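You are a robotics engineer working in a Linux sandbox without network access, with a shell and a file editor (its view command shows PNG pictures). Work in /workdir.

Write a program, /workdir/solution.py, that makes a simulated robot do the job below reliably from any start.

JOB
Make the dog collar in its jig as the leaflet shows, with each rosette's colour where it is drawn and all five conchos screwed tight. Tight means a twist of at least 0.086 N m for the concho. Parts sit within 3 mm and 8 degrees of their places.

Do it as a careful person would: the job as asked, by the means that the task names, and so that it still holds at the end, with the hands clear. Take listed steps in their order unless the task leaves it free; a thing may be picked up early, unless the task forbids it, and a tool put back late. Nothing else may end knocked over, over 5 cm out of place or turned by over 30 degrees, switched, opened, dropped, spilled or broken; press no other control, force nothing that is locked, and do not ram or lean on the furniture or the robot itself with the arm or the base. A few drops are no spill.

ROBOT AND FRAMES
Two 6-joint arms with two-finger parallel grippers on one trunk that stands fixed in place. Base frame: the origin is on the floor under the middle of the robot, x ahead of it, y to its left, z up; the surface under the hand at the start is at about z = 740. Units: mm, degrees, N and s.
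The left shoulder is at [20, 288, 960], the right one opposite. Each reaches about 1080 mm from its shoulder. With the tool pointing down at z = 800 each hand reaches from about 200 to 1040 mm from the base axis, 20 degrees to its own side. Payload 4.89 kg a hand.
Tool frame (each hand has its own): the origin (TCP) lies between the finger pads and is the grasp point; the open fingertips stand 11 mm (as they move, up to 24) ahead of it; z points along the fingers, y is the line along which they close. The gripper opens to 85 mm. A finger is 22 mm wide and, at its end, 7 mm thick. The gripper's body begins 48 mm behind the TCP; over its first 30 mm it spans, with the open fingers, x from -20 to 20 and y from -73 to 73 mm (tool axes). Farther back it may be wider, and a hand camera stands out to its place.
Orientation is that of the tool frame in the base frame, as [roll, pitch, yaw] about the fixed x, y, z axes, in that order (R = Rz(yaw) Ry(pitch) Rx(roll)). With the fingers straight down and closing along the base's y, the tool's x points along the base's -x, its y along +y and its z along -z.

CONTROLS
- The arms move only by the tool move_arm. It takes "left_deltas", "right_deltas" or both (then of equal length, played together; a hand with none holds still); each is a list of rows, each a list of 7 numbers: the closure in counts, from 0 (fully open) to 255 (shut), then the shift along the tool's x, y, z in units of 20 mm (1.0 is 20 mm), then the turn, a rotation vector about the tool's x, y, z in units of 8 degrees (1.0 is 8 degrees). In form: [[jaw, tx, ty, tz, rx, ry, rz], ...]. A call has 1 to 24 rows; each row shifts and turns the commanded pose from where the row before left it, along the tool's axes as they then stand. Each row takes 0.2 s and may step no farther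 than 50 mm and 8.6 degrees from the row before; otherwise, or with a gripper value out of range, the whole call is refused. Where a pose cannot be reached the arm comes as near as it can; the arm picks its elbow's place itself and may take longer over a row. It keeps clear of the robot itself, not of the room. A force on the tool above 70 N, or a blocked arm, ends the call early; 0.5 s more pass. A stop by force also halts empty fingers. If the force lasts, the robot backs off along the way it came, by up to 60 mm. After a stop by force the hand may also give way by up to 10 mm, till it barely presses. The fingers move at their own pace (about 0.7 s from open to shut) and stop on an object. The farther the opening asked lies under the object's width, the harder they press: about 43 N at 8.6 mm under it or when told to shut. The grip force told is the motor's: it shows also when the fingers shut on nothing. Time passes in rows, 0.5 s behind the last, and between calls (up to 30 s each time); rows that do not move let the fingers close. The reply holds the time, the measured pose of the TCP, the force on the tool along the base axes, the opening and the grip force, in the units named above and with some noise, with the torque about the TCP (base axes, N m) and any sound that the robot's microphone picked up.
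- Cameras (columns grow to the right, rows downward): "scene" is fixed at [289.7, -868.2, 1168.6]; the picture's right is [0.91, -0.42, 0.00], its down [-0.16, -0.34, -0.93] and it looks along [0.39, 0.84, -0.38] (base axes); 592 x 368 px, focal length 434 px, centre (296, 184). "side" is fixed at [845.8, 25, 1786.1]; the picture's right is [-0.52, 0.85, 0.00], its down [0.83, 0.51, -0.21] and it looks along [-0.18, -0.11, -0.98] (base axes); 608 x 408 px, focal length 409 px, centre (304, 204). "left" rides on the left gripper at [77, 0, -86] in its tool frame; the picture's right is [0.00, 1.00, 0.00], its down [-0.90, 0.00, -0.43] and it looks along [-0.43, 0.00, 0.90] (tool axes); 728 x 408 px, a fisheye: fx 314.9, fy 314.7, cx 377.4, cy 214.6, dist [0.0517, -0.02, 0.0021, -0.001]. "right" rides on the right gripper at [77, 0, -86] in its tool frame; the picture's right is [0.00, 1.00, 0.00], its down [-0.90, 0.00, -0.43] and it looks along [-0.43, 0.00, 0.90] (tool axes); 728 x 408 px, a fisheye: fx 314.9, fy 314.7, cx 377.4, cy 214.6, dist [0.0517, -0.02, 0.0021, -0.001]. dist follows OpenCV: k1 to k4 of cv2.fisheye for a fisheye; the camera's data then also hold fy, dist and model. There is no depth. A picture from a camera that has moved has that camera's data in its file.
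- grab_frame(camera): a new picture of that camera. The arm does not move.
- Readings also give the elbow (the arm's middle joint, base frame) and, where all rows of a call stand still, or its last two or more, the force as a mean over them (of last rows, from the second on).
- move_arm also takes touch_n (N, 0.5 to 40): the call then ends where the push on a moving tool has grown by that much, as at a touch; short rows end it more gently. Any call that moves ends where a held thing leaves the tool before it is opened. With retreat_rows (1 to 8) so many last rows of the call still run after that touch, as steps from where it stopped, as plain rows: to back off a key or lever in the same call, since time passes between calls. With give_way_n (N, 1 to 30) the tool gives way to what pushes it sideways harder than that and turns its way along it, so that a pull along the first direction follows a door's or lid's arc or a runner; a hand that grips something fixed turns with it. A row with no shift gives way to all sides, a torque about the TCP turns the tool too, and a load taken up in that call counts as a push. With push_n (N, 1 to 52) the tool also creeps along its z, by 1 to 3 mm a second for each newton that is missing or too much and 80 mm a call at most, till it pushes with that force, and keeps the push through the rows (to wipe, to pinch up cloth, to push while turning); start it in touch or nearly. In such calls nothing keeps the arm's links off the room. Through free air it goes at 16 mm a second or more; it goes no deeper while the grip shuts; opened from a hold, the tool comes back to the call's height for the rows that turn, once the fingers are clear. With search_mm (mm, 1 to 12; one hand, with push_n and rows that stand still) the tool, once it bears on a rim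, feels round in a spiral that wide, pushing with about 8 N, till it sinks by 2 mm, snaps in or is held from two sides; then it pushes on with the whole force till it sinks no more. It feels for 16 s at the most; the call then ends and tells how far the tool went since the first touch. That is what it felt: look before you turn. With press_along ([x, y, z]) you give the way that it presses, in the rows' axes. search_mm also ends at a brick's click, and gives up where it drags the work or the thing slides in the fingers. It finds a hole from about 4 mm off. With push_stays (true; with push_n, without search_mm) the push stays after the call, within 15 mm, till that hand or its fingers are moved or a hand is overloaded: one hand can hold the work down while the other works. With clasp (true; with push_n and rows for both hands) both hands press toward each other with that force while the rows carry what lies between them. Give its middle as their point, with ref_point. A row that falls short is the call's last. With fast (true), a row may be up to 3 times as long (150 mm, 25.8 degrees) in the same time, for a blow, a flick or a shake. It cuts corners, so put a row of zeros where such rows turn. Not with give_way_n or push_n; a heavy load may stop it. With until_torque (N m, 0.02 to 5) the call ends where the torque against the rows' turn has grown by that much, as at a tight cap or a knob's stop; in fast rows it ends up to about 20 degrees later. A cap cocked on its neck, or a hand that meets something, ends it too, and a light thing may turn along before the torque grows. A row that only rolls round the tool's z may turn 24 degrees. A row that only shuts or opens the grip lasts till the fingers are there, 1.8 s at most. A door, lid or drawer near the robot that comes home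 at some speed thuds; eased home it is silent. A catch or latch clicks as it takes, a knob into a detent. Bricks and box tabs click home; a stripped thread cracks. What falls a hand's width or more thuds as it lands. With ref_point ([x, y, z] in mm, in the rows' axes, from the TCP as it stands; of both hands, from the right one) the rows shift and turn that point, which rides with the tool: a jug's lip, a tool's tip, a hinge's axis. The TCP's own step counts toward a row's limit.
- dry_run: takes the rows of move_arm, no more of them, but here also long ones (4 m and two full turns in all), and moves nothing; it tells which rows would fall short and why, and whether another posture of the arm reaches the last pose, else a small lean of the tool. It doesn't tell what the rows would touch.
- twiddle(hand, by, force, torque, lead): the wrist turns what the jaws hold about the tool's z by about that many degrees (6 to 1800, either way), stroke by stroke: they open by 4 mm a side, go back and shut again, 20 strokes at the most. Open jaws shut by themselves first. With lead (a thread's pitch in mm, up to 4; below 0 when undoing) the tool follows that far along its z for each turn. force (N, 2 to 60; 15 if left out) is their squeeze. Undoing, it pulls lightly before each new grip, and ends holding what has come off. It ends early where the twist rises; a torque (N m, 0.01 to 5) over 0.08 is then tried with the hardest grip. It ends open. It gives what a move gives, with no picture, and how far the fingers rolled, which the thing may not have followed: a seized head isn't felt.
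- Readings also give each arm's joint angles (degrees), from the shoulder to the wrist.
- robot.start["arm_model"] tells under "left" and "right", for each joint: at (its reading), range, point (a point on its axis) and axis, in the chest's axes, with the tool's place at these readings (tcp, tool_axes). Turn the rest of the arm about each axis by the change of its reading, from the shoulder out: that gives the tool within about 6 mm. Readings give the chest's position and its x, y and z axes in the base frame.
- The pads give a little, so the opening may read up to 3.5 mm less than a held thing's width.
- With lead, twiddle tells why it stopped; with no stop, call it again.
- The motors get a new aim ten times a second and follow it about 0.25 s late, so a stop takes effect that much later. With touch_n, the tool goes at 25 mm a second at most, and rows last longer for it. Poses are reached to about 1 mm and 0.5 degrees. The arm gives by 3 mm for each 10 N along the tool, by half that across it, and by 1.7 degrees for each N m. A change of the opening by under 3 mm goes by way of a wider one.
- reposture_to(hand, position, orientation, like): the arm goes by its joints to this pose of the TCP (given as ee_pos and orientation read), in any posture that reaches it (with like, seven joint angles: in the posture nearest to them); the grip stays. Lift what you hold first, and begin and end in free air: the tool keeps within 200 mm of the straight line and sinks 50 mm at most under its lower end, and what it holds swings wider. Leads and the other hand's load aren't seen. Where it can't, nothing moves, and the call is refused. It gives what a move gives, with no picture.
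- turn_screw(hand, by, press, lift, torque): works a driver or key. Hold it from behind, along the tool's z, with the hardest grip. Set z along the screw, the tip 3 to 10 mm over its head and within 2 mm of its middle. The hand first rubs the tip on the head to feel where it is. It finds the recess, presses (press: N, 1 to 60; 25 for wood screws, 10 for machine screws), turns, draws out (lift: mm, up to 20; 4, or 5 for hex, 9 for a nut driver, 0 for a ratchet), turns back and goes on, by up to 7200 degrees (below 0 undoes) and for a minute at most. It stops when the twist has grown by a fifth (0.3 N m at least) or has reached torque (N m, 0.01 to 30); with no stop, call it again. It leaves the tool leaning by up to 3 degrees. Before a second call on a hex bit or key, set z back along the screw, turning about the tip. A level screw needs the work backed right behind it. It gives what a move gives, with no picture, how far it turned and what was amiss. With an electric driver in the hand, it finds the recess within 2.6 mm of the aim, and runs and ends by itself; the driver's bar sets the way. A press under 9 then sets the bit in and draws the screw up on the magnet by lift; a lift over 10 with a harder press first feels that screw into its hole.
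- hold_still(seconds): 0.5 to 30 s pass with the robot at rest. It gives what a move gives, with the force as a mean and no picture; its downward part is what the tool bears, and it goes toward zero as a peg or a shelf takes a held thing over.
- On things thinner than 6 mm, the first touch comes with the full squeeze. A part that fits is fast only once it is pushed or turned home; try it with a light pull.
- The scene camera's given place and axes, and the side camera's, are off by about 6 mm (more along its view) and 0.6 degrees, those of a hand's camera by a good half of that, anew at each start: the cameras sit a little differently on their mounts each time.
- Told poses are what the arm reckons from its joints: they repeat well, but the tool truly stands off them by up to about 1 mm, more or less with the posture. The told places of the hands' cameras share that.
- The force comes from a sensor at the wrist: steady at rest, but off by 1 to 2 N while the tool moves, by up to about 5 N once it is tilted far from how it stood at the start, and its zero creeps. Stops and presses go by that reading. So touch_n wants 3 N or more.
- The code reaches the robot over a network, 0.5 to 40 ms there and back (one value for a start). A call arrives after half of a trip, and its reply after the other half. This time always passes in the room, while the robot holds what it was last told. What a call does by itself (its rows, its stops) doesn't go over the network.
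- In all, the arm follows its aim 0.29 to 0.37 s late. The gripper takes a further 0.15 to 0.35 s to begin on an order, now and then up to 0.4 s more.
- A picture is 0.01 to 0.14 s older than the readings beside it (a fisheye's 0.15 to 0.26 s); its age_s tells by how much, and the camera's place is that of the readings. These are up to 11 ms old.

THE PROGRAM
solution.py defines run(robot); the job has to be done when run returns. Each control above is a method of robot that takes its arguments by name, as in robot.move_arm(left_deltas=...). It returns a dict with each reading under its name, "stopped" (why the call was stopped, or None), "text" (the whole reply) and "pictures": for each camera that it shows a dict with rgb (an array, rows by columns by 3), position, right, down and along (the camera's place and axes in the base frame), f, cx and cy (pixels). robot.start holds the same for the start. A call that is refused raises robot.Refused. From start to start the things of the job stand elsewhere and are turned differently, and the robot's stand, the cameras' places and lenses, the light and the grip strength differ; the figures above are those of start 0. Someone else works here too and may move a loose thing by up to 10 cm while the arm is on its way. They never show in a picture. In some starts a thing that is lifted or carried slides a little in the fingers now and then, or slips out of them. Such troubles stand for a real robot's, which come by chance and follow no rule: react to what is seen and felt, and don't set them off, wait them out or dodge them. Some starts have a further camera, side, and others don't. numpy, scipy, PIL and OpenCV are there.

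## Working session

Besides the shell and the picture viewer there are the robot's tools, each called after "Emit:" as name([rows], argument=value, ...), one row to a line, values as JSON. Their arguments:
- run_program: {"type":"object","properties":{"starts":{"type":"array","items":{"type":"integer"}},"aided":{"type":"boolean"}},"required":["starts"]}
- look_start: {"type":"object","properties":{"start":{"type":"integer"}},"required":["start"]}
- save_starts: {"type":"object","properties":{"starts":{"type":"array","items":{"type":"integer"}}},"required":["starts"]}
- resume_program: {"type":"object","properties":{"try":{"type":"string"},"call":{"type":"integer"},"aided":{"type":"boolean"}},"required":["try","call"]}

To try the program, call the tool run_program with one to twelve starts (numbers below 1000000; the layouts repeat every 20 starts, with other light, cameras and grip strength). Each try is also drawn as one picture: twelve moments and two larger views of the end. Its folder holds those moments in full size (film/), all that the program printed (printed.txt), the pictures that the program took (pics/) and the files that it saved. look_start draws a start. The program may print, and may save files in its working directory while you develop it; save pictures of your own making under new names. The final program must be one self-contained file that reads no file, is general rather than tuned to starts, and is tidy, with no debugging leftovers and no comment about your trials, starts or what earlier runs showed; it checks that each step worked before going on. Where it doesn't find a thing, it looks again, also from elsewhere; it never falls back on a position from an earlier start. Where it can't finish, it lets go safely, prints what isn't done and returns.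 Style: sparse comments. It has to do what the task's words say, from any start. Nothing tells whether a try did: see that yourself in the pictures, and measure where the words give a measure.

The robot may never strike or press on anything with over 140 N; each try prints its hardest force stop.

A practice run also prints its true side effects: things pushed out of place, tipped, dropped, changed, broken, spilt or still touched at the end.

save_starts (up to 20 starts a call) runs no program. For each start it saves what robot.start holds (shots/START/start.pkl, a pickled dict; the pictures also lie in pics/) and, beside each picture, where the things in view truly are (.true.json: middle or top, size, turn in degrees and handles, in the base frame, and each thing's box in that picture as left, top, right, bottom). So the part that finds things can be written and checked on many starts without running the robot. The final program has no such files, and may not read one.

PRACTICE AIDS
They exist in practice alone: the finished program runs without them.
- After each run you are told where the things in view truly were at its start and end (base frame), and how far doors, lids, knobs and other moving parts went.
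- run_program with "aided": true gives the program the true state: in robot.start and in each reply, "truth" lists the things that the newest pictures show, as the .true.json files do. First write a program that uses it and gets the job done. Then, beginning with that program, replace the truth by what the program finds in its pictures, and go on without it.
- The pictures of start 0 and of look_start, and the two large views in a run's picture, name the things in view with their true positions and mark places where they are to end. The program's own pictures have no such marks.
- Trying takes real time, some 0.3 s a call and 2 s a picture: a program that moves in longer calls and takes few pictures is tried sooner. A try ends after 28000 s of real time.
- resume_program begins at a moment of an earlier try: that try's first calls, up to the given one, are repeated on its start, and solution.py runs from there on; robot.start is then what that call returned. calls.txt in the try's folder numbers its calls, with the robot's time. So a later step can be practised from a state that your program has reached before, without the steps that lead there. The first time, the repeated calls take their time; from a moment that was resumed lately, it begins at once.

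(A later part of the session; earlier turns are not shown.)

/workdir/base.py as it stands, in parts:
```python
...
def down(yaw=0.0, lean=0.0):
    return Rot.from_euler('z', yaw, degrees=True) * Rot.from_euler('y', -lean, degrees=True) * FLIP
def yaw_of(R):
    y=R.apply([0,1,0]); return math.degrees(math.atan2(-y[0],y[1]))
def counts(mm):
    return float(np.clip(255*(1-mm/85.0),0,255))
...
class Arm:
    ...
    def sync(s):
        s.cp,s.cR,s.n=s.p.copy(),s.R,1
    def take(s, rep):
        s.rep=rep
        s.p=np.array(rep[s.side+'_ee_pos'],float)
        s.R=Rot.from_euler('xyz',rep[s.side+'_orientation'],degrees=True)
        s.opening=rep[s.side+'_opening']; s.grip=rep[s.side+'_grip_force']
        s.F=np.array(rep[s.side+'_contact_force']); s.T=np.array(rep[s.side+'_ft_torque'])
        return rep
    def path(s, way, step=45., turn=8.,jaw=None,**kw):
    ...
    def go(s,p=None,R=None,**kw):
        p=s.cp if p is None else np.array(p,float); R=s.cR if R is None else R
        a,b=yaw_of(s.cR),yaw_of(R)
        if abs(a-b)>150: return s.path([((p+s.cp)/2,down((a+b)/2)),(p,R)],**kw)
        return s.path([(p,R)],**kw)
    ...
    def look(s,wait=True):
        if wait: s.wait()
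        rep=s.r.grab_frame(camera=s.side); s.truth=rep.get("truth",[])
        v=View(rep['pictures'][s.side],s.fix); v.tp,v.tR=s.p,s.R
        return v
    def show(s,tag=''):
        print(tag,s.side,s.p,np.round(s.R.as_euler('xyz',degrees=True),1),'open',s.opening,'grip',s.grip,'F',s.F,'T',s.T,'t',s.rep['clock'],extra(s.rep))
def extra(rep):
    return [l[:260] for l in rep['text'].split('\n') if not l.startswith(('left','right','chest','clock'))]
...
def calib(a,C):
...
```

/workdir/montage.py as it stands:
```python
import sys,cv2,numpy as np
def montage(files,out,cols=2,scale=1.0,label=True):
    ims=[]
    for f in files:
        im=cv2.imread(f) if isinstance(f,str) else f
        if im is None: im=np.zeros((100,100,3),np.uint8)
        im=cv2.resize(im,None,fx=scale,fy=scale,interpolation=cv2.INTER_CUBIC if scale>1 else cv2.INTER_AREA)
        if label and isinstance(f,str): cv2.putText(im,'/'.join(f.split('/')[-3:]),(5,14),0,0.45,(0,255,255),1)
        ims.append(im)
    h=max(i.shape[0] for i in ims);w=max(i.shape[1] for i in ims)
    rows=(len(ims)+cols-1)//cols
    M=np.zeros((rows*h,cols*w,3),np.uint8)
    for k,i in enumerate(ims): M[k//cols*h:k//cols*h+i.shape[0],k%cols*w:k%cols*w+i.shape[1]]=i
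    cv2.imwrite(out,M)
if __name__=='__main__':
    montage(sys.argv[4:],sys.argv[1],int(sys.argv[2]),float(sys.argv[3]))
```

Emit:
resume_program(try="runs/007_start0", call=227, aided=true)

```text
start 0: the program ran to its end; ended at 423 s after 20 calls; force stops 0; side effects: none; picture: runs/008_start0/film.png
truly, at the start (base frame, mm): face strap middle [720.0, -45.0, 764.0], turned -90.0 degrees; inlay strip middle [780.0, -45.0, 763.0], turned -90.0 degrees; large rosette middle [750.0, 285.0, 763.0], turned -90.0 degrees; large rosette middle [675.0, -305.0, 763.0], turned -90.0 degrees; large rosette middle [605.0, 285.0, 763.0], turned -90.0 degrees; large rosette middle [675.0, -375.0, 763.0], turned -90.0 degrees; large rosette middle [675.0, 215.0, 763.0], turned -90.0 degrees; small rosette middle [605.0, -305.0, 762.0], turned -90.0 degrees; small rosette middle [605.0, 215.0, 762.0], turned -90.0 degrees; small rosette middle [750.0, -375.0, 762.0], turned -90.0 degrees; small rosette middle [675.0, 285.0, 762.0], turned -90.0 degrees; small rosette middle [605.0, -375.0, 762.0], turned -90.0 degrees; concho middle [837.0, 43.0, 745.0], turned 65.0 degrees; concho middle [845.0, -52.0, 745.0], turned -22.0 degrees; concho middle [808.0, 260.0, 757.0], turned 165.0 degrees; concho middle [902.0, -242.0, 745.0], turned 18.0 degrees
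truly, at the end (base frame, mm): face strap middle [635.0, -42.0, 770.0], turned -90.0 degrees; inlay strip middle [634.0, -43.0, 772.0], turned -90.0 degrees; large rosette middle [635.0, -155.0, 775.0], turned -90.0 degrees; large rosette middle [675.0, -305.0, 763.0], turned -90.0 degrees; large rosette middle [634.0, 70.0, 775.0], turned -90.0 degrees; large rosette middle [675.0, -375.0, 763.0], turned -90.0 degrees; large rosette middle [635.0, -43.0, 775.0], turned -90.0 degrees; small rosette middle [605.0, -305.0, 762.0], turned -90.0 degrees; small rosette middle [635.0, -43.0, 778.0], turned -90.0 degrees; small rosette middle [750.0, -375.0, 762.0], turned -90.0 degrees; small rosette middle [675.0, 285.0, 762.0], turned -90.0 degrees; small rosette middle [605.0, -375.0, 762.0], turned -90.0 degrees; concho middle [635.0, -43.0, 785.0], turned 63.0 degrees; concho middle [845.0, -52.0, 745.0], turned -22.0 degrees; concho middle [808.0, 260.0, 757.0], turned 165.0 degrees; concho middle [902.0, -242.0, 745.0], turned 18.0 degrees
force: [-0.19, 0.02, 0.44]
right_ft_torque: [-0.01, -0.04, -0.01]
right_opening: 85.1
right_grip_force: 0.1
right_joint angles: [-31.3, -14.9, 0.0, 116.4, 101.6, 90.0, -31.3]
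right_elbow: [-29.0, -356.8, 1370.9]
chest position: [0.1, -0.1, 960.1]
chest axes: [[1.0, 0.0, 0.0], [0.0, 1.0, 0.0], [0.0, 0.0, 1.0]]
fingers rolled: 360.0
strokes: 3 dict_keys(['stopped', 'text', 'clock', 'left_ee_pos', 'left_orientation', 'left_contact_force', 'left_mean force', 'left_ft_torque', 'left_opening', 'left_grip_force', 'left_joint angles', 'left_elbow', 'right_ee_pos', 'right_orientation', 'right_contact_force', 'right_mean force', 'right_ft_torque', 'right_opening', 'right_grip_force', 'right_joint angles', 'right_elbow', 'chest position', 'chest axes', 'fingers rolled', 'strokes', 'truth', 'pictures'])
tw left [635.1 -43.6 807. ] [179.8  -0.1   0.6] open 31.4 grip 0.1 F [ 0.2 -0.3  0.2] T [ 0.04 -0.04  0.02] t 319.4 ['fingers rolled: 360.0', 'strokes: 3']
([635.0, -44.0, 785.0], 67.0, 0)
tw left [635.2 -43.1 806.6] [179.8   0.3  65.5] open 31.1 grip 0.0 F [ 0.  -0.5  0. ] T [ 0.09 -0.01  0.  ] t 356.6 ['fingers rolled: 302.0', 'strokes: 4', 'stopped: the twist at the wrist rose to the torque asked for']
([635.0, -43.0, 785.0], 76.0, 0)
tw left [635.5 -42.9 806.8] [179.8   0.3  51.6] open 32.6 grip 0.1 F [-0.1  0.2  0.2] T [-0.01 -0.04  0.01] t 369.9 ['fingers rolled: 0.0', 'strokes: 2', 'stopped: the twist at the wrist rose to the torque asked for']
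([635.0, -43.0, 785.0], 73.0, 0)
tw left [635.6 -42.9 807. ] [179.8   0.3  47.7] open 31.4 grip 0.1 F [-0.4 -0.4  0.1] T [ 0.06 -0.08  0.01] t 383.1 ['fingers rolled: 0.0', 'strokes: 2', 'stopped: the twist at the wrist rose to the torque asked for']
([635.0, -43.0, 785.0], 69.0, 0)
tw left [635.6 -42.8 807.1] [179.8   0.3  45.8] open 31.4 grip 0.1 F [-0.2 -0.2  0.1] T [ 0.04 -0.02  0.  ] t 395.6 ['fingers rolled: 0.0', 'strokes: 2', 'stopped: the twist at the wrist rose to the torque asked for']
([635.0, -43.0, 785.0], 67.0, 0)
tw left [635.7 -42.7 807.2] [179.8   0.2  43.2] open 31.4 grip 0.2 F [-0.4 -0.2  0.1] T [ 0.01 -0.06 -0.01] t 408.1 ['fingers rolled: 0.0', 'strokes: 2', 'stopped: the twist at the wrist rose to the torque asked for']
([635.0, -43.0, 785.0], 65.0, 0)
tw left [635.2 -42.6 807.3] [179.7   0.3  41.4] open 31.4 grip 0.1 F [-0.2 -0.2  0.3] T [ 0.04 -0.04  0.  ] t 420.8 ['fingers rolled: 0.0', 'strokes: 2', 'stopped: the twist at the wrist rose to the torque asked for']
([635.0, -43.0, 785.0], 63.0, 0)
```

```bash
cd /workdir; cat runs/008*/printed.txt | grep -v -E '^(right|chest|left_(el|joi))';  python3 montage.py v/a.png 3 0.9 $(ls runs/008_start0/pics/*left.png | tail -n 6); tail -3 runs/008*/calls.txt
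```

```text
tw left [635.6 -43.9 807.4] [-180.     0.1    0.2] open 31.4 grip 0.0 F [-0.2  0.   0.2] T [ 0.   -0.06  0.  ] t 290.1 ['fingers rolled: 360.0', 'strokes: 3']
([635.0, -44.0, 786.0], 67.0, 0)
clock: 290.1
left_ee_pos: [635.6, -43.9, 807.4]
left_orientation: [-180.0, 0.1, 0.2]
left_contact_force: [-0.2, 0.0, 0.2]
left_mean force: [-0.11, -0.24, 0.34]
left_ft_torque: [0.0, -0.06, 0.0]
left_opening: 31.4
left_grip_force: 0.0
fingers rolled: 360.0
strokes: 3 dict_keys(['stopped', 'text', 'clock', 'left_ee_pos', 'left_orientation', 'left_contact_force', 'left_mean force', 'left_ft_torque', 'left_opening', 'left_grip_force', 'left_joint angles', 'left_elbow', 'right_ee_pos', 'right_orientation', 'right_contact_force', 'right_mean force', 'right_ft_torque', 'right_opening', 'right_grip_force', 'right_joint angles', 'right_elbow', 'chest position', 'chest axes', 'fingers rolled', 'strokes', 'truth', 'pictures'])
tw left [635.1 -43.6 807. ] [179.8  -0.1   0.6] open 31.4 grip 0.1 F [ 0.2 -0.3  0.2] T [ 0.04 -0.04  0.02] t 319.4 ['fingers rolled: 360.0', 'strokes: 3']
([635.0, -44.0, 785.0], 67.0, 0)
tw left [635.2 -43.1 806.6] [179.8   0.3  65.5] open 31.1 grip 0.0 F [ 0.  -0.5  0. ] T [ 0.09 -0.01  0.  ] t 356.6 ['fingers rolled: 302.0', 'strokes: 4', 'stopped: the twist at the wrist rose to the torque asked for']
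([635.0, -43.0, 785.0], 76.0, 0)
tw left [635.5 -42.9 806.8] [179.8   0.3  51.6] open 32.6 grip 0.1 F [-0.1  0.2  0.2] T [-0.01 -0.04  0.01] t 369.9 ['fingers rolled: 0.0', 'strokes: 2', 'stopped: the twist at the wrist rose to the torque asked for']
([635.0, -43.0, 785.0], 73.0, 0)
tw left [635.6 -42.9 807. ] [179.8   0.3  47.7] open 31.4 grip 0.1 F [-0.4 -0.4  0.1] T [ 0.06 -0.08  0.01] t 383.1 ['fingers rolled: 0.0', 'strokes: 2', 'stopped: the twist at the wrist rose to the torque asked for']
([635.0, -43.0, 785.0], 69.0, 0)
tw left [635.6 -42.8 807.1] [179.8   0.3  45.8] open 31.4 grip 0.1 F [-0.2 -0.2  0.1] T [ 0.04 -0.02  0.  ] t 395.6 ['fingers rolled: 0.0', 'strokes: 2', 'stopped: the twist at the wrist rose to the torque asked for']
([635.0, -43.0, 785.0], 67.0, 0)
tw left [635.7 -42.7 807.2] [179.8   0.2  43.2] open 31.4 grip 0.2 F [-0.4 -0.2  0.1] T [ 0.01 -0.06 -0.01] t 408.1 ['fingers rolled: 0.0', 'strokes: 2', 'stopped: the twist at the wrist rose to the torque asked for']
([635.0, -43.0, 785.0], 65.0, 0)
tw left [635.2 -42.6 807.3] [179.7   0.3  41.4] open 31.4 grip 0.1 F [-0.2 -0.2  0.3] T [ 0.04 -0.04  0.  ] t 420.8 ['fingers rolled: 0.0', 'strokes: 2', 'stopped: the twist at the wrist rose to the torque asked for']
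([635.0, -43.0, 785.0], 63.0, 0)
245 421.8 s move_arm
246 422.8 s hold_still
247 422.8 s grab_frame
```

```bash
cd /workdir; cat > body.py <<'E'
def truth(a,name,near=None):
    L=[(t['centre'],t['yaw'],t['tilt']) for t in getattr(a,'truth',None) or a.rep.get('truth',[]) if t['name']==name]
    return L if near is None or not L else min(L,key=lambda t:np.linalg.norm(np.array(t[0])-near))
def run(robot):
    robot.start=robot.hold_still(seconds=0.5)
    a=Arm(robot,'left')
    post=np.array([635,-44,785])
    def rows(r,**kw):
        a.take(robot.move_arm(left_deltas=[[float(v) for v in x] for x in r],**kw))
    def roll(jaw,deg,lead=0,per=24):
        n=math.ceil(abs(deg)/per); return [[jaw,0,0,lead*deg/360/n/20,0,0,deg/n/8]]*n
    soft=counts(17.5); op=counts(30)
    rows([[soft,0,0,0,0,0,0]]); a.show('soft')
    turn=130
    for k in range(7):
        rows(roll(soft,turn,0.8),until_torque=0.05); a.show('stroke')
        if a.rep['stopped']: break
        rows([[op,0,0,0,0,0,0]]+roll(op,-260)+[[op,0,0,0,0,0,0]]+[[soft,0,0,0,0,0,0]]); a.show('back'); turn=260
    a.look(); print(truth(a,'concho',post))
    y0=yaw_of(a.R)
    rows([[op,0,0,0,0,0,0]]+roll(op,y0-110)+[[op,0,0,0,0,0,0]]*3); a.show('open'); print(a.rep['left_mean force'])
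    rows([[255,0,0,0,0,0,0]]); a.show('hard')
    for k in range(30):
        rows(roll(255,4,0.8,2)); print(round(yaw_of(a.R),1),a.T,a.F,a.opening,extra(a.rep))
    a.look(); print(truth(a,'concho',post))
    a.sync();a.go(jaw=op); a.go(a.p+[0,0,30],jaw=counts(32)); a.look()
E
cat base.py body.py > solution.py
```

```text
(no output)
```

Emit:
resume_program(try="runs/007_start0", call=227, aided=true)

```text
start 0: the program ran to its end; ended at 348 s after 51 calls; force stops 0; side effects: none; picture: runs/009_start0/film.png
truly, at the start (base frame, mm): face strap middle [720.0, -45.0, 764.0], turned -90.0 degrees; inlay strip middle [780.0, -45.0, 763.0], turned -90.0 degrees; large rosette middle [750.0, 285.0, 763.0], turned -90.0 degrees; large rosette middle [675.0, -305.0, 763.0], turned -90.0 degrees; large rosette middle [605.0, 285.0, 763.0], turned -90.0 degrees; large rosette middle [675.0, -375.0, 763.0], turned -90.0 degrees; large rosette middle [675.0, 215.0, 763.0], turned -90.0 degrees; small rosette middle [605.0, -305.0, 762.0], turned -90.0 degrees; small rosette middle [605.0, 215.0, 762.0], turned -90.0 degrees; small rosette middle [750.0, -375.0, 762.0], turned -90.0 degrees; small rosette middle [675.0, 285.0, 762.0], turned -90.0 degrees; small rosette middle [605.0, -375.0, 762.0], turned -90.0 degrees; concho middle [837.0, 43.0, 745.0], turned 65.0 degrees; concho middle [845.0, -52.0, 745.0], turned -22.0 degrees; concho middle [808.0, 260.0, 757.0], turned 165.0 degrees; concho middle [902.0, -242.0, 745.0], turned 18.0 degrees
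truly, at the end (base frame, mm): face strap middle [635.0, -43.0, 770.0], turned -90.0 degrees; inlay strip middle [635.0, -44.0, 772.0], turned -90.0 degrees; large rosette middle [634.0, -156.0, 775.0], turned -90.0 degrees; large rosette middle [675.0, -305.0, 763.0], turned -90.0 degrees; large rosette middle [635.0, 69.0, 775.0], turned -90.0 degrees; large rosette middle [675.0, -375.0, 763.0], turned -90.0 degrees; large rosette middle [635.0, -44.0, 775.0], turned -90.0 degrees; small rosette middle [605.0, -305.0, 762.0], turned -90.0 degrees; small rosette middle [635.0, -44.0, 778.0], turned -91.0 degrees; small rosette middle [750.0, -375.0, 762.0], turned -90.0 degrees; small rosette middle [675.0, 285.0, 762.0], turned -90.0 degrees; small rosette middle [605.0, -375.0, 762.0], turned -90.0 degrees; concho middle [635.0, -44.0, 785.0], turned 22.0 degrees; concho middle [845.0, -52.0, 745.0], turned -22.0 degrees; concho middle [808.0, 260.0, 757.0], turned 165.0 degrees; concho middle [902.0, -242.0, 745.0], turned 18.0 degrees
 grip 15.5 F [ 0.2 -0.1  0.5] T [ 0.03 -0.03  0.05] t 289.1 []
back left [635.  -43.5 806. ] [-179.9    0.1  -50.1] open 21.5 grip 15.7 F [-0.1  0.   0. ] T [ 0.   -0.05  0.01] t 293.8 []
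stroke left [635.1 -43.8 805.4] [179.9   0.1  49.8] open 21.5 grip 16.7 F [-0.5  0.2  2.8] T [-0.05 -0.06  0.02] t 296.9 []
back left [635.  -43.6 804.9] [-179.9    0.1  -49.8] open 21.1 grip 14.1 F [ 0.  -0.4  0.3] T [ 0.06 -0.01  0.  ] t 301.4 []
stroke left [635.3 -43.7 804.3] [-179.8    0.2  156.1] open 20.4 grip 12.8 F [ 0.2 -0.4  0.7] T [ 0.    0.01 -0.04] t 303.6 ['stopped in row 8 (left hand): the torque grew by the amount asked; the commanded pose is now the measured one']
([635.0, -44.0, 785.0], 90.0, 0)
open left [635.3 -43.7 804.4] [-179.8   -0.2  -70. ] open 30.0 grip 0.1 F [ 0.  -0.5  0. ] T [ 0.08 -0.03  0.01] t 307.7 []
[-0.14, -0.45, -0.01]
hard left [635.3 -43.7 804.4] [-179.8   -0.2  -70. ] open 20.4 grip 42.5 F [-0.1 -0.6  0.1] T [0.08 0.   0.02] t 309.2 []
106.4 [ 0.06 -0.05  0.06] [-0.2 -0.2 -0.1] 20.4 []
102.3 [ 0.05 -0.03  0.09] [-0.2 -0.3  0.1] 20.4 []
98.2 [ 0.03 -0.02  0.1 ] [ 0.  -0.2  0.2] 20.4 []
94.3 [ 0.05 -0.06  0.08] [ 0.  -0.2  0.1] 20.4 []
90.2 [ 0.06 -0.02  0.12] [ 0.3 -0.3 -0.2] 20.4 []
86.4 [ 0.   -0.01  0.12] [ 0.  -0.1  0. ] 20.4 []
82.4 [-0.02 -0.1   0.17] [-0.6  0.1  0.1] 20.4 []
78.5 [ 0.04 -0.09  0.23] [-0.5 -0.3  0.1] 20.4 []
74.5 [ 0.05 -0.07  0.23] [-0.5 -0.5  0.2] 20.4 []
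70.5 [ 0.   -0.02  0.26] [-0.3  0.3  0.9] 20.4 []
66.6 [-0.05 -0.08  0.3 ] [-1.   0.6  0.8] 20.4 []
62.7 [-0.02 -0.05  0.35] [-0.6  0.4  0.7] 20.4 []
58.6 [ 0.05 -0.01  0.35] [ 0.1 -0.5 -0.2] 20.4 []
55.0 [ 0.03 -0.02  0.4 ] [ 0.  -0.2 -0.1] 20.4 []
51.0 [ 0.02 -0.04  0.41] [-0.2 -0.2  0. ] 20.7 []
46.8 [ 0.   -0.02  0.46] [0.  0.  0.3] 20.7 []
43.1 [ 0.09 -0.03  0.48] [ 0.  -0.8  0.2] 20.7 []
38.9 [ 0.05 -0.04  0.44] [ 0.1 -0.2  0.3] 21.1 []
34.8 [0.05 0.   0.39] [-0.2 -0.2  0. ] 21.5 []
30.8 [ 0.02 -0.03  0.35] [ 0.  -0.3  0.1] 21.5 []
26.7 [ 0.07 -0.12  0.28] [-0.6 -0.5  0.3] 21.8 []
22.7 [ 0.06 -0.01  0.25] [-0.2  0.1 -0.3] 21.8 []
18.4 [ 0.02 -0.01  0.16] [ 0.1 -0.4  0. ] 21.8 []
14.2 [ 0.04 -0.02  0.13] [ 0.1 -0.2  0.1] 21.5 []
10.0 [ 0.02 -0.01  0.04] [ 0.1 -0.2  0.4] 21.1 []
6.1 [ 0.05 -0.03 -0.01] [ 0.1 -0.2  0.3] 20.7 []
2.3 [ 0.01 -0.02  0.06] [ 0.  -0.1  0.1] 20.4 []
-1.3 [ 0.01 -0.04  0.38] [ 0.  -0.3 -0.4] 20.4 []
-4.9 [0.02 0.01 0.52] [ 0.2 -0.5  0. ] 20.7 []
-9.2 [ 0.   -0.03  0.43] [-0.1 -0.2  0.1] 21.1 []
([635.0, -44.0, 785.0], 22.0, 0)
```

```bash
cd /workdir; cat runs/009*/printed.txt
```

```text
soft left [635.4 -44.  807.9] [-179.9    0.  -180. ] open 20.4 grip 10.9 F [ 0.9 -0.6  0.1] T [ 0.   -0.04  0.  ] t 271.8 []
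stroke left [634.8 -43.8 807.6] [-179.9    0.2   49.9] open 20.4 grip 10.9 F [0.  0.1 0. ] T [0.02 0.03 0.01] t 274.1 []
back left [634.9 -43.8 807.8] [-179.9    0.   -49.8] open 21.1 grip 12.5 F [ 0.4 -0.3  0.2] T [0.04 0.01 0.02] t 278.6 []
stroke left [635.  -43.5 807.2] [-179.9    0.    49.9] open 21.1 grip 12.3 F [-0.5 -0.2  0.3] T [ 0.04 -0.14  0.01] t 281.5 []
back left [634.8 -44.1 806.9] [-179.9    0.   -50.1] open 21.8 grip 15.2 F [ 0.3 -1.   0.6] T [0.01 0.01 0.03] t 286.2 []
stroke left [635.  -43.5 806.2] [179.9   0.   50.2] open 21.8 grip 15.5 F [ 0.2 -0.1  0.5] T [ 0.03 -0.03  0.05] t 289.1 []
back left [635.  -43.5 806. ] [-179.9    0.1  -50.1] open 21.5 grip 15.7 F [-0.1  0.   0. ] T [ 0.   -0.05  0.01] t 293.8 []
stroke left [635.1 -43.8 805.4] [179.9   0.1  49.8] open 21.5 grip 16.7 F [-0.5  0.2  2.8] T [-0.05 -0.06  0.02] t 296.9 []
back left [635.  -43.6 804.9] [-179.9    0.1  -49.8] open 21.1 grip 14.1 F [ 0.  -0.4  0.3] T [ 0.06 -0.01  0.  ] t 301.4 []
stroke left [635.3 -43.7 804.3] [-179.8    0.2  156.1] open 20.4 grip 12.8 F [ 0.2 -0.4  0.7] T [ 0.    0.01 -0.04] t 303.6 ['stopped in row 8 (left hand): the torque grew by the amount asked; the commanded pose is now the measured one']
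([635.0, -44.0, 785.0], 90.0, 0)
open left [635.3 -43.7 804.4] [-179.8   -0.2  -70. ] open 30.0 grip 0.1 F [ 0.  -0.5  0. ] T [ 0.08 -0.03  0.01] t 307.7 []
[-0.14, -0.45, -0.01]
hard left [635.3 -43.7 804.4] [-179.8   -0.2  -70. ] open 20.4 grip 42.5 F [-0.1 -0.6  0.1] T [0.08 0.   0.02] t 309.2 []
106.4 [ 0.06 -0.05  0.06] [-0.2 -0.2 -0.1] 20.4 []
102.3 [ 0.05 -0.03  0.09] [-0.2 -0.3  0.1] 20.4 []
98.2 [ 0.03 -0.02  0.1 ] [ 0.  -0.2  0.2] 20.4 []
94.3 [ 0.05 -0.06  0.08] [ 0.  -0.2  0.1] 20.4 []
90.2 [ 0.06 -0.02  0.12] [ 0.3 -0.3 -0.2] 20.4 []
86.4 [ 0.   -0.01  0.12] [ 0.  -0.1  0. ] 20.4 []
82.4 [-0.02 -0.1   0.17] [-0.6  0.1  0.1] 20.4 []
78.5 [ 0.04 -0.09  0.23] [-0.5 -0.3  0.1] 20.4 []
74.5 [ 0.05 -0.07  0.23] [-0.5 -0.5  0.2] 20.4 []
70.5 [ 0.   -0.02  0.26] [-0.3  0.3  0.9] 20.4 []
66.6 [-0.05 -0.08  0.3 ] [-1.   0.6  0.8] 20.4 []
62.7 [-0.02 -0.05  0.35] [-0.6  0.4  0.7] 20.4 []
58.6 [ 0.05 -0.01  0.35] [ 0.1 -0.5 -0.2] 20.4 []
55.0 [ 0.03 -0.02  0.4 ] [ 0.  -0.2 -0.1] 20.4 []
51.0 [ 0.02 -0.04  0.41] [-0.2 -0.2  0. ] 20.7 []
46.8 [ 0.   -0.02  0.46] [0.  0.  0.3] 20.7 []
43.1 [ 0.09 -0.03  0.48] [ 0.  -0.8  0.2] 20.7 []
38.9 [ 0.05 -0.04  0.44] [ 0.1 -0.2  0.3] 21.1 []
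34.8 [0.05 0.   0.39] [-0.2 -0.2  0. ] 21.5 []
30.8 [ 0.02 -0.03  0.35] [ 0.  -0.3  0.1] 21.5 []
26.7 [ 0.07 -0.12  0.28] [-0.6 -0.5  0.3] 21.8 []
22.7 [ 0.06 -0.01  0.25] [-0.2  0.1 -0.3] 21.8 []
18.4 [ 0.02 -0.01  0.16] [ 0.1 -0.4  0. ] 21.8 []
14.2 [ 0.04 -0.02  0.13] [ 0.1 -0.2  0.1] 21.5 []
10.0 [ 0.02 -0.01  0.04] [ 0.1 -0.2  0.4] 21.1 []
6.1 [ 0.05 -0.03 -0.01] [ 0.1 -0.2  0.3] 20.7 []
2.3 [ 0.01 -0.02  0.06] [ 0.  -0.1  0.1] 20.4 []
-1.3 [ 0.01 -0.04  0.38] [ 0.  -0.3 -0.4] 20.4 []
-4.9 [0.02 0.01 0.52] [ 0.2 -0.5  0. ] 20.7 []
-9.2 [ 0.   -0.03  0.43] [-0.1 -0.2  0.1] 21.1 []
([635.0, -44.0, 785.0], 22.0, 0)
```

```bash
cd /workdir; cat > body.py <<'E'
def truth(a,name,near=None):
    L=[(t['centre'],t['yaw'],t['tilt']) for t in getattr(a,'truth',None) or a.rep.get('truth',[]) if t['name']==name]
    return L if near is None or not L else min(L,key=lambda t:np.linalg.norm(np.array(t[0])-near))
def run(robot):
    A={s:Arm(robot,s) for s in('left','right')}
    a=A['left']
    C=np.array(truth(a,'face strap')[0][0]); K=truth(a,'concho')
    park={'left':[450,560,1050],'right':[450,-500,1050]}
    log=[]
    def shot(a,tag):
        v=a.look(); log.append((a.side,tag,v.pic,a.fix,a.p,a.R.as_quat(),a.opening)); return v
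    A['right'].go(park['right'],down())
    for s,a in A.items():
        sg=1 if s=='left' else -1
        H=calib(a,C); E=H[2]-C-[0,0,0.9]; log.append((s,'cal',H,a.fix))
        a.go(C+[-10,0,50],down()); shot(a,'jig')
        a.go(C+[-10,-150,50],down()); shot(a,'tip')
        a.go(C+[-120,sg*250,200],down(0,-10)); shot(a,'survey')
        a.go(C+[40,sg*250,200],down(0,-10)); shot(a,'survey')
        if s=='left': a.go(C+[0,0,200],down(0,40)); shot(a,'leaflet')
        mine=[k for k in K if (k[0][1]-C[1])*sg>0 or k[2]==180 and s=='left']
        for P,yaw,tilt in mine:
            P=E+P
            y=0 if P[0]<C[0]+60 else -90*sg
            R=down(y)
            a.go(P+[0,0,130],R); a.go(P+[0,0,55],R); shot(a,('concho',P,tilt))
            y=-90*sg if y==0 else -70*sg
            R=down(y)
            a.go(P+[0,0,55]+R.apply([-60,0,0]),R); shot(a,('concho',P,tilt))
            a.go(a.cp+[0,0,80])
            if tilt==180 and s=='left':
                def tcp(c,R,x,d): return c-R.apply([x,0,24-d])
                a.go(P+[0,0,70],down(0),jaw=counts(32)); a.go(P+[0,0,21.5],step=15); a.go(jaw=255); a.show('grip')
                a.go(P+[0,0,80]); shot(a,'held180')
                S=C+E+[10,190,0]; S[2]=752+E[2]
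                a.go(S+[0,0,70],down(-90)); a.go(S+[0,0,30],step=15); a.go(S+[0,0,24],step=1,touch_n=3); a.show('put')
                a.go(jaw=counts(30)); a.go(S+[0,0,60]); shot(a,'put'); print(truth(a,'concho',S))
                c=S+[0,0,6.5]; R=down(-90,35)
                a.go(tcp(c,R,0,0)+[0,0,15],R); a.go(tcp(c,R,0,0)+[0,0,4]); a.go(tcp(c,R,0,0)-[0,0,3],step=1,touch_n=3); a.show('reach'); a.go(a.cp+[0,0,0.5])
                a.go(jaw=255); a.show('grip'); shot(a,'lean')
                rel=a.R.inv().apply(c-a.p); print('rel',rel)
                c2=S+[0,0,10.2]
                a.path([(c2+[0,0,10]-down(-90,l).apply(rel),down(-90,l)) for l in np.linspace(35,-55,13)]); a.show('turned')
                a.go(a.cp-[0,0,7]); a.go(a.cp-[0,0,6],step=0.5,touch_n=3); a.show('stood'); print('c',a.p+a.R.apply(rel)-S); shot(a,'stood'); print(truth(a,'concho',S))
                a.go(jaw=counts(28)); a.go(a.cp+[0,0,20],step=10); a.go(S+[0,0,60],down(-90,0)); shot(a,'stand'); print(truth(a,'concho',S))
                a.go(S+[0,-60,60]); shot(a,'stand')
                a.go(S+[0,0,60],down(0)); shot(a,'stand')
                a.go(S+[0,0,60],down(-90))
                R=down(-90,0); a.go(tcp(c2,R,0,5),R,step=10); a.go(jaw=255); a.show('grip')
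                rel=a.R.inv().apply(c2-a.p)
                a.path([(c2+[0,0,10]-down(-90,l).apply(rel),down(-90,l)) for l in np.linspace(0,-50,8)]); a.show('turned')
                a.go(a.cp-[0,0,5]); a.go(a.cp-[0,0,9],step=1,touch_n=3); a.show('down'); print('c',a.p+a.R.apply(rel)-S)
                a.go(jaw=counts(30)); a.go(a.cp+[0,0,20],step=10); a.go(S+[0,0,60],down(-90,0)); shot(a,'done'); print(truth(a,'concho',S))
                a.go(a.cp+[0,0,80],jaw=0)
        a.go(park[s],down())
    pickle.dump((C,K,log),open('log.pkl','wb'))
E
cat base.py body.py > solution.py
```

```text
(no output)
```

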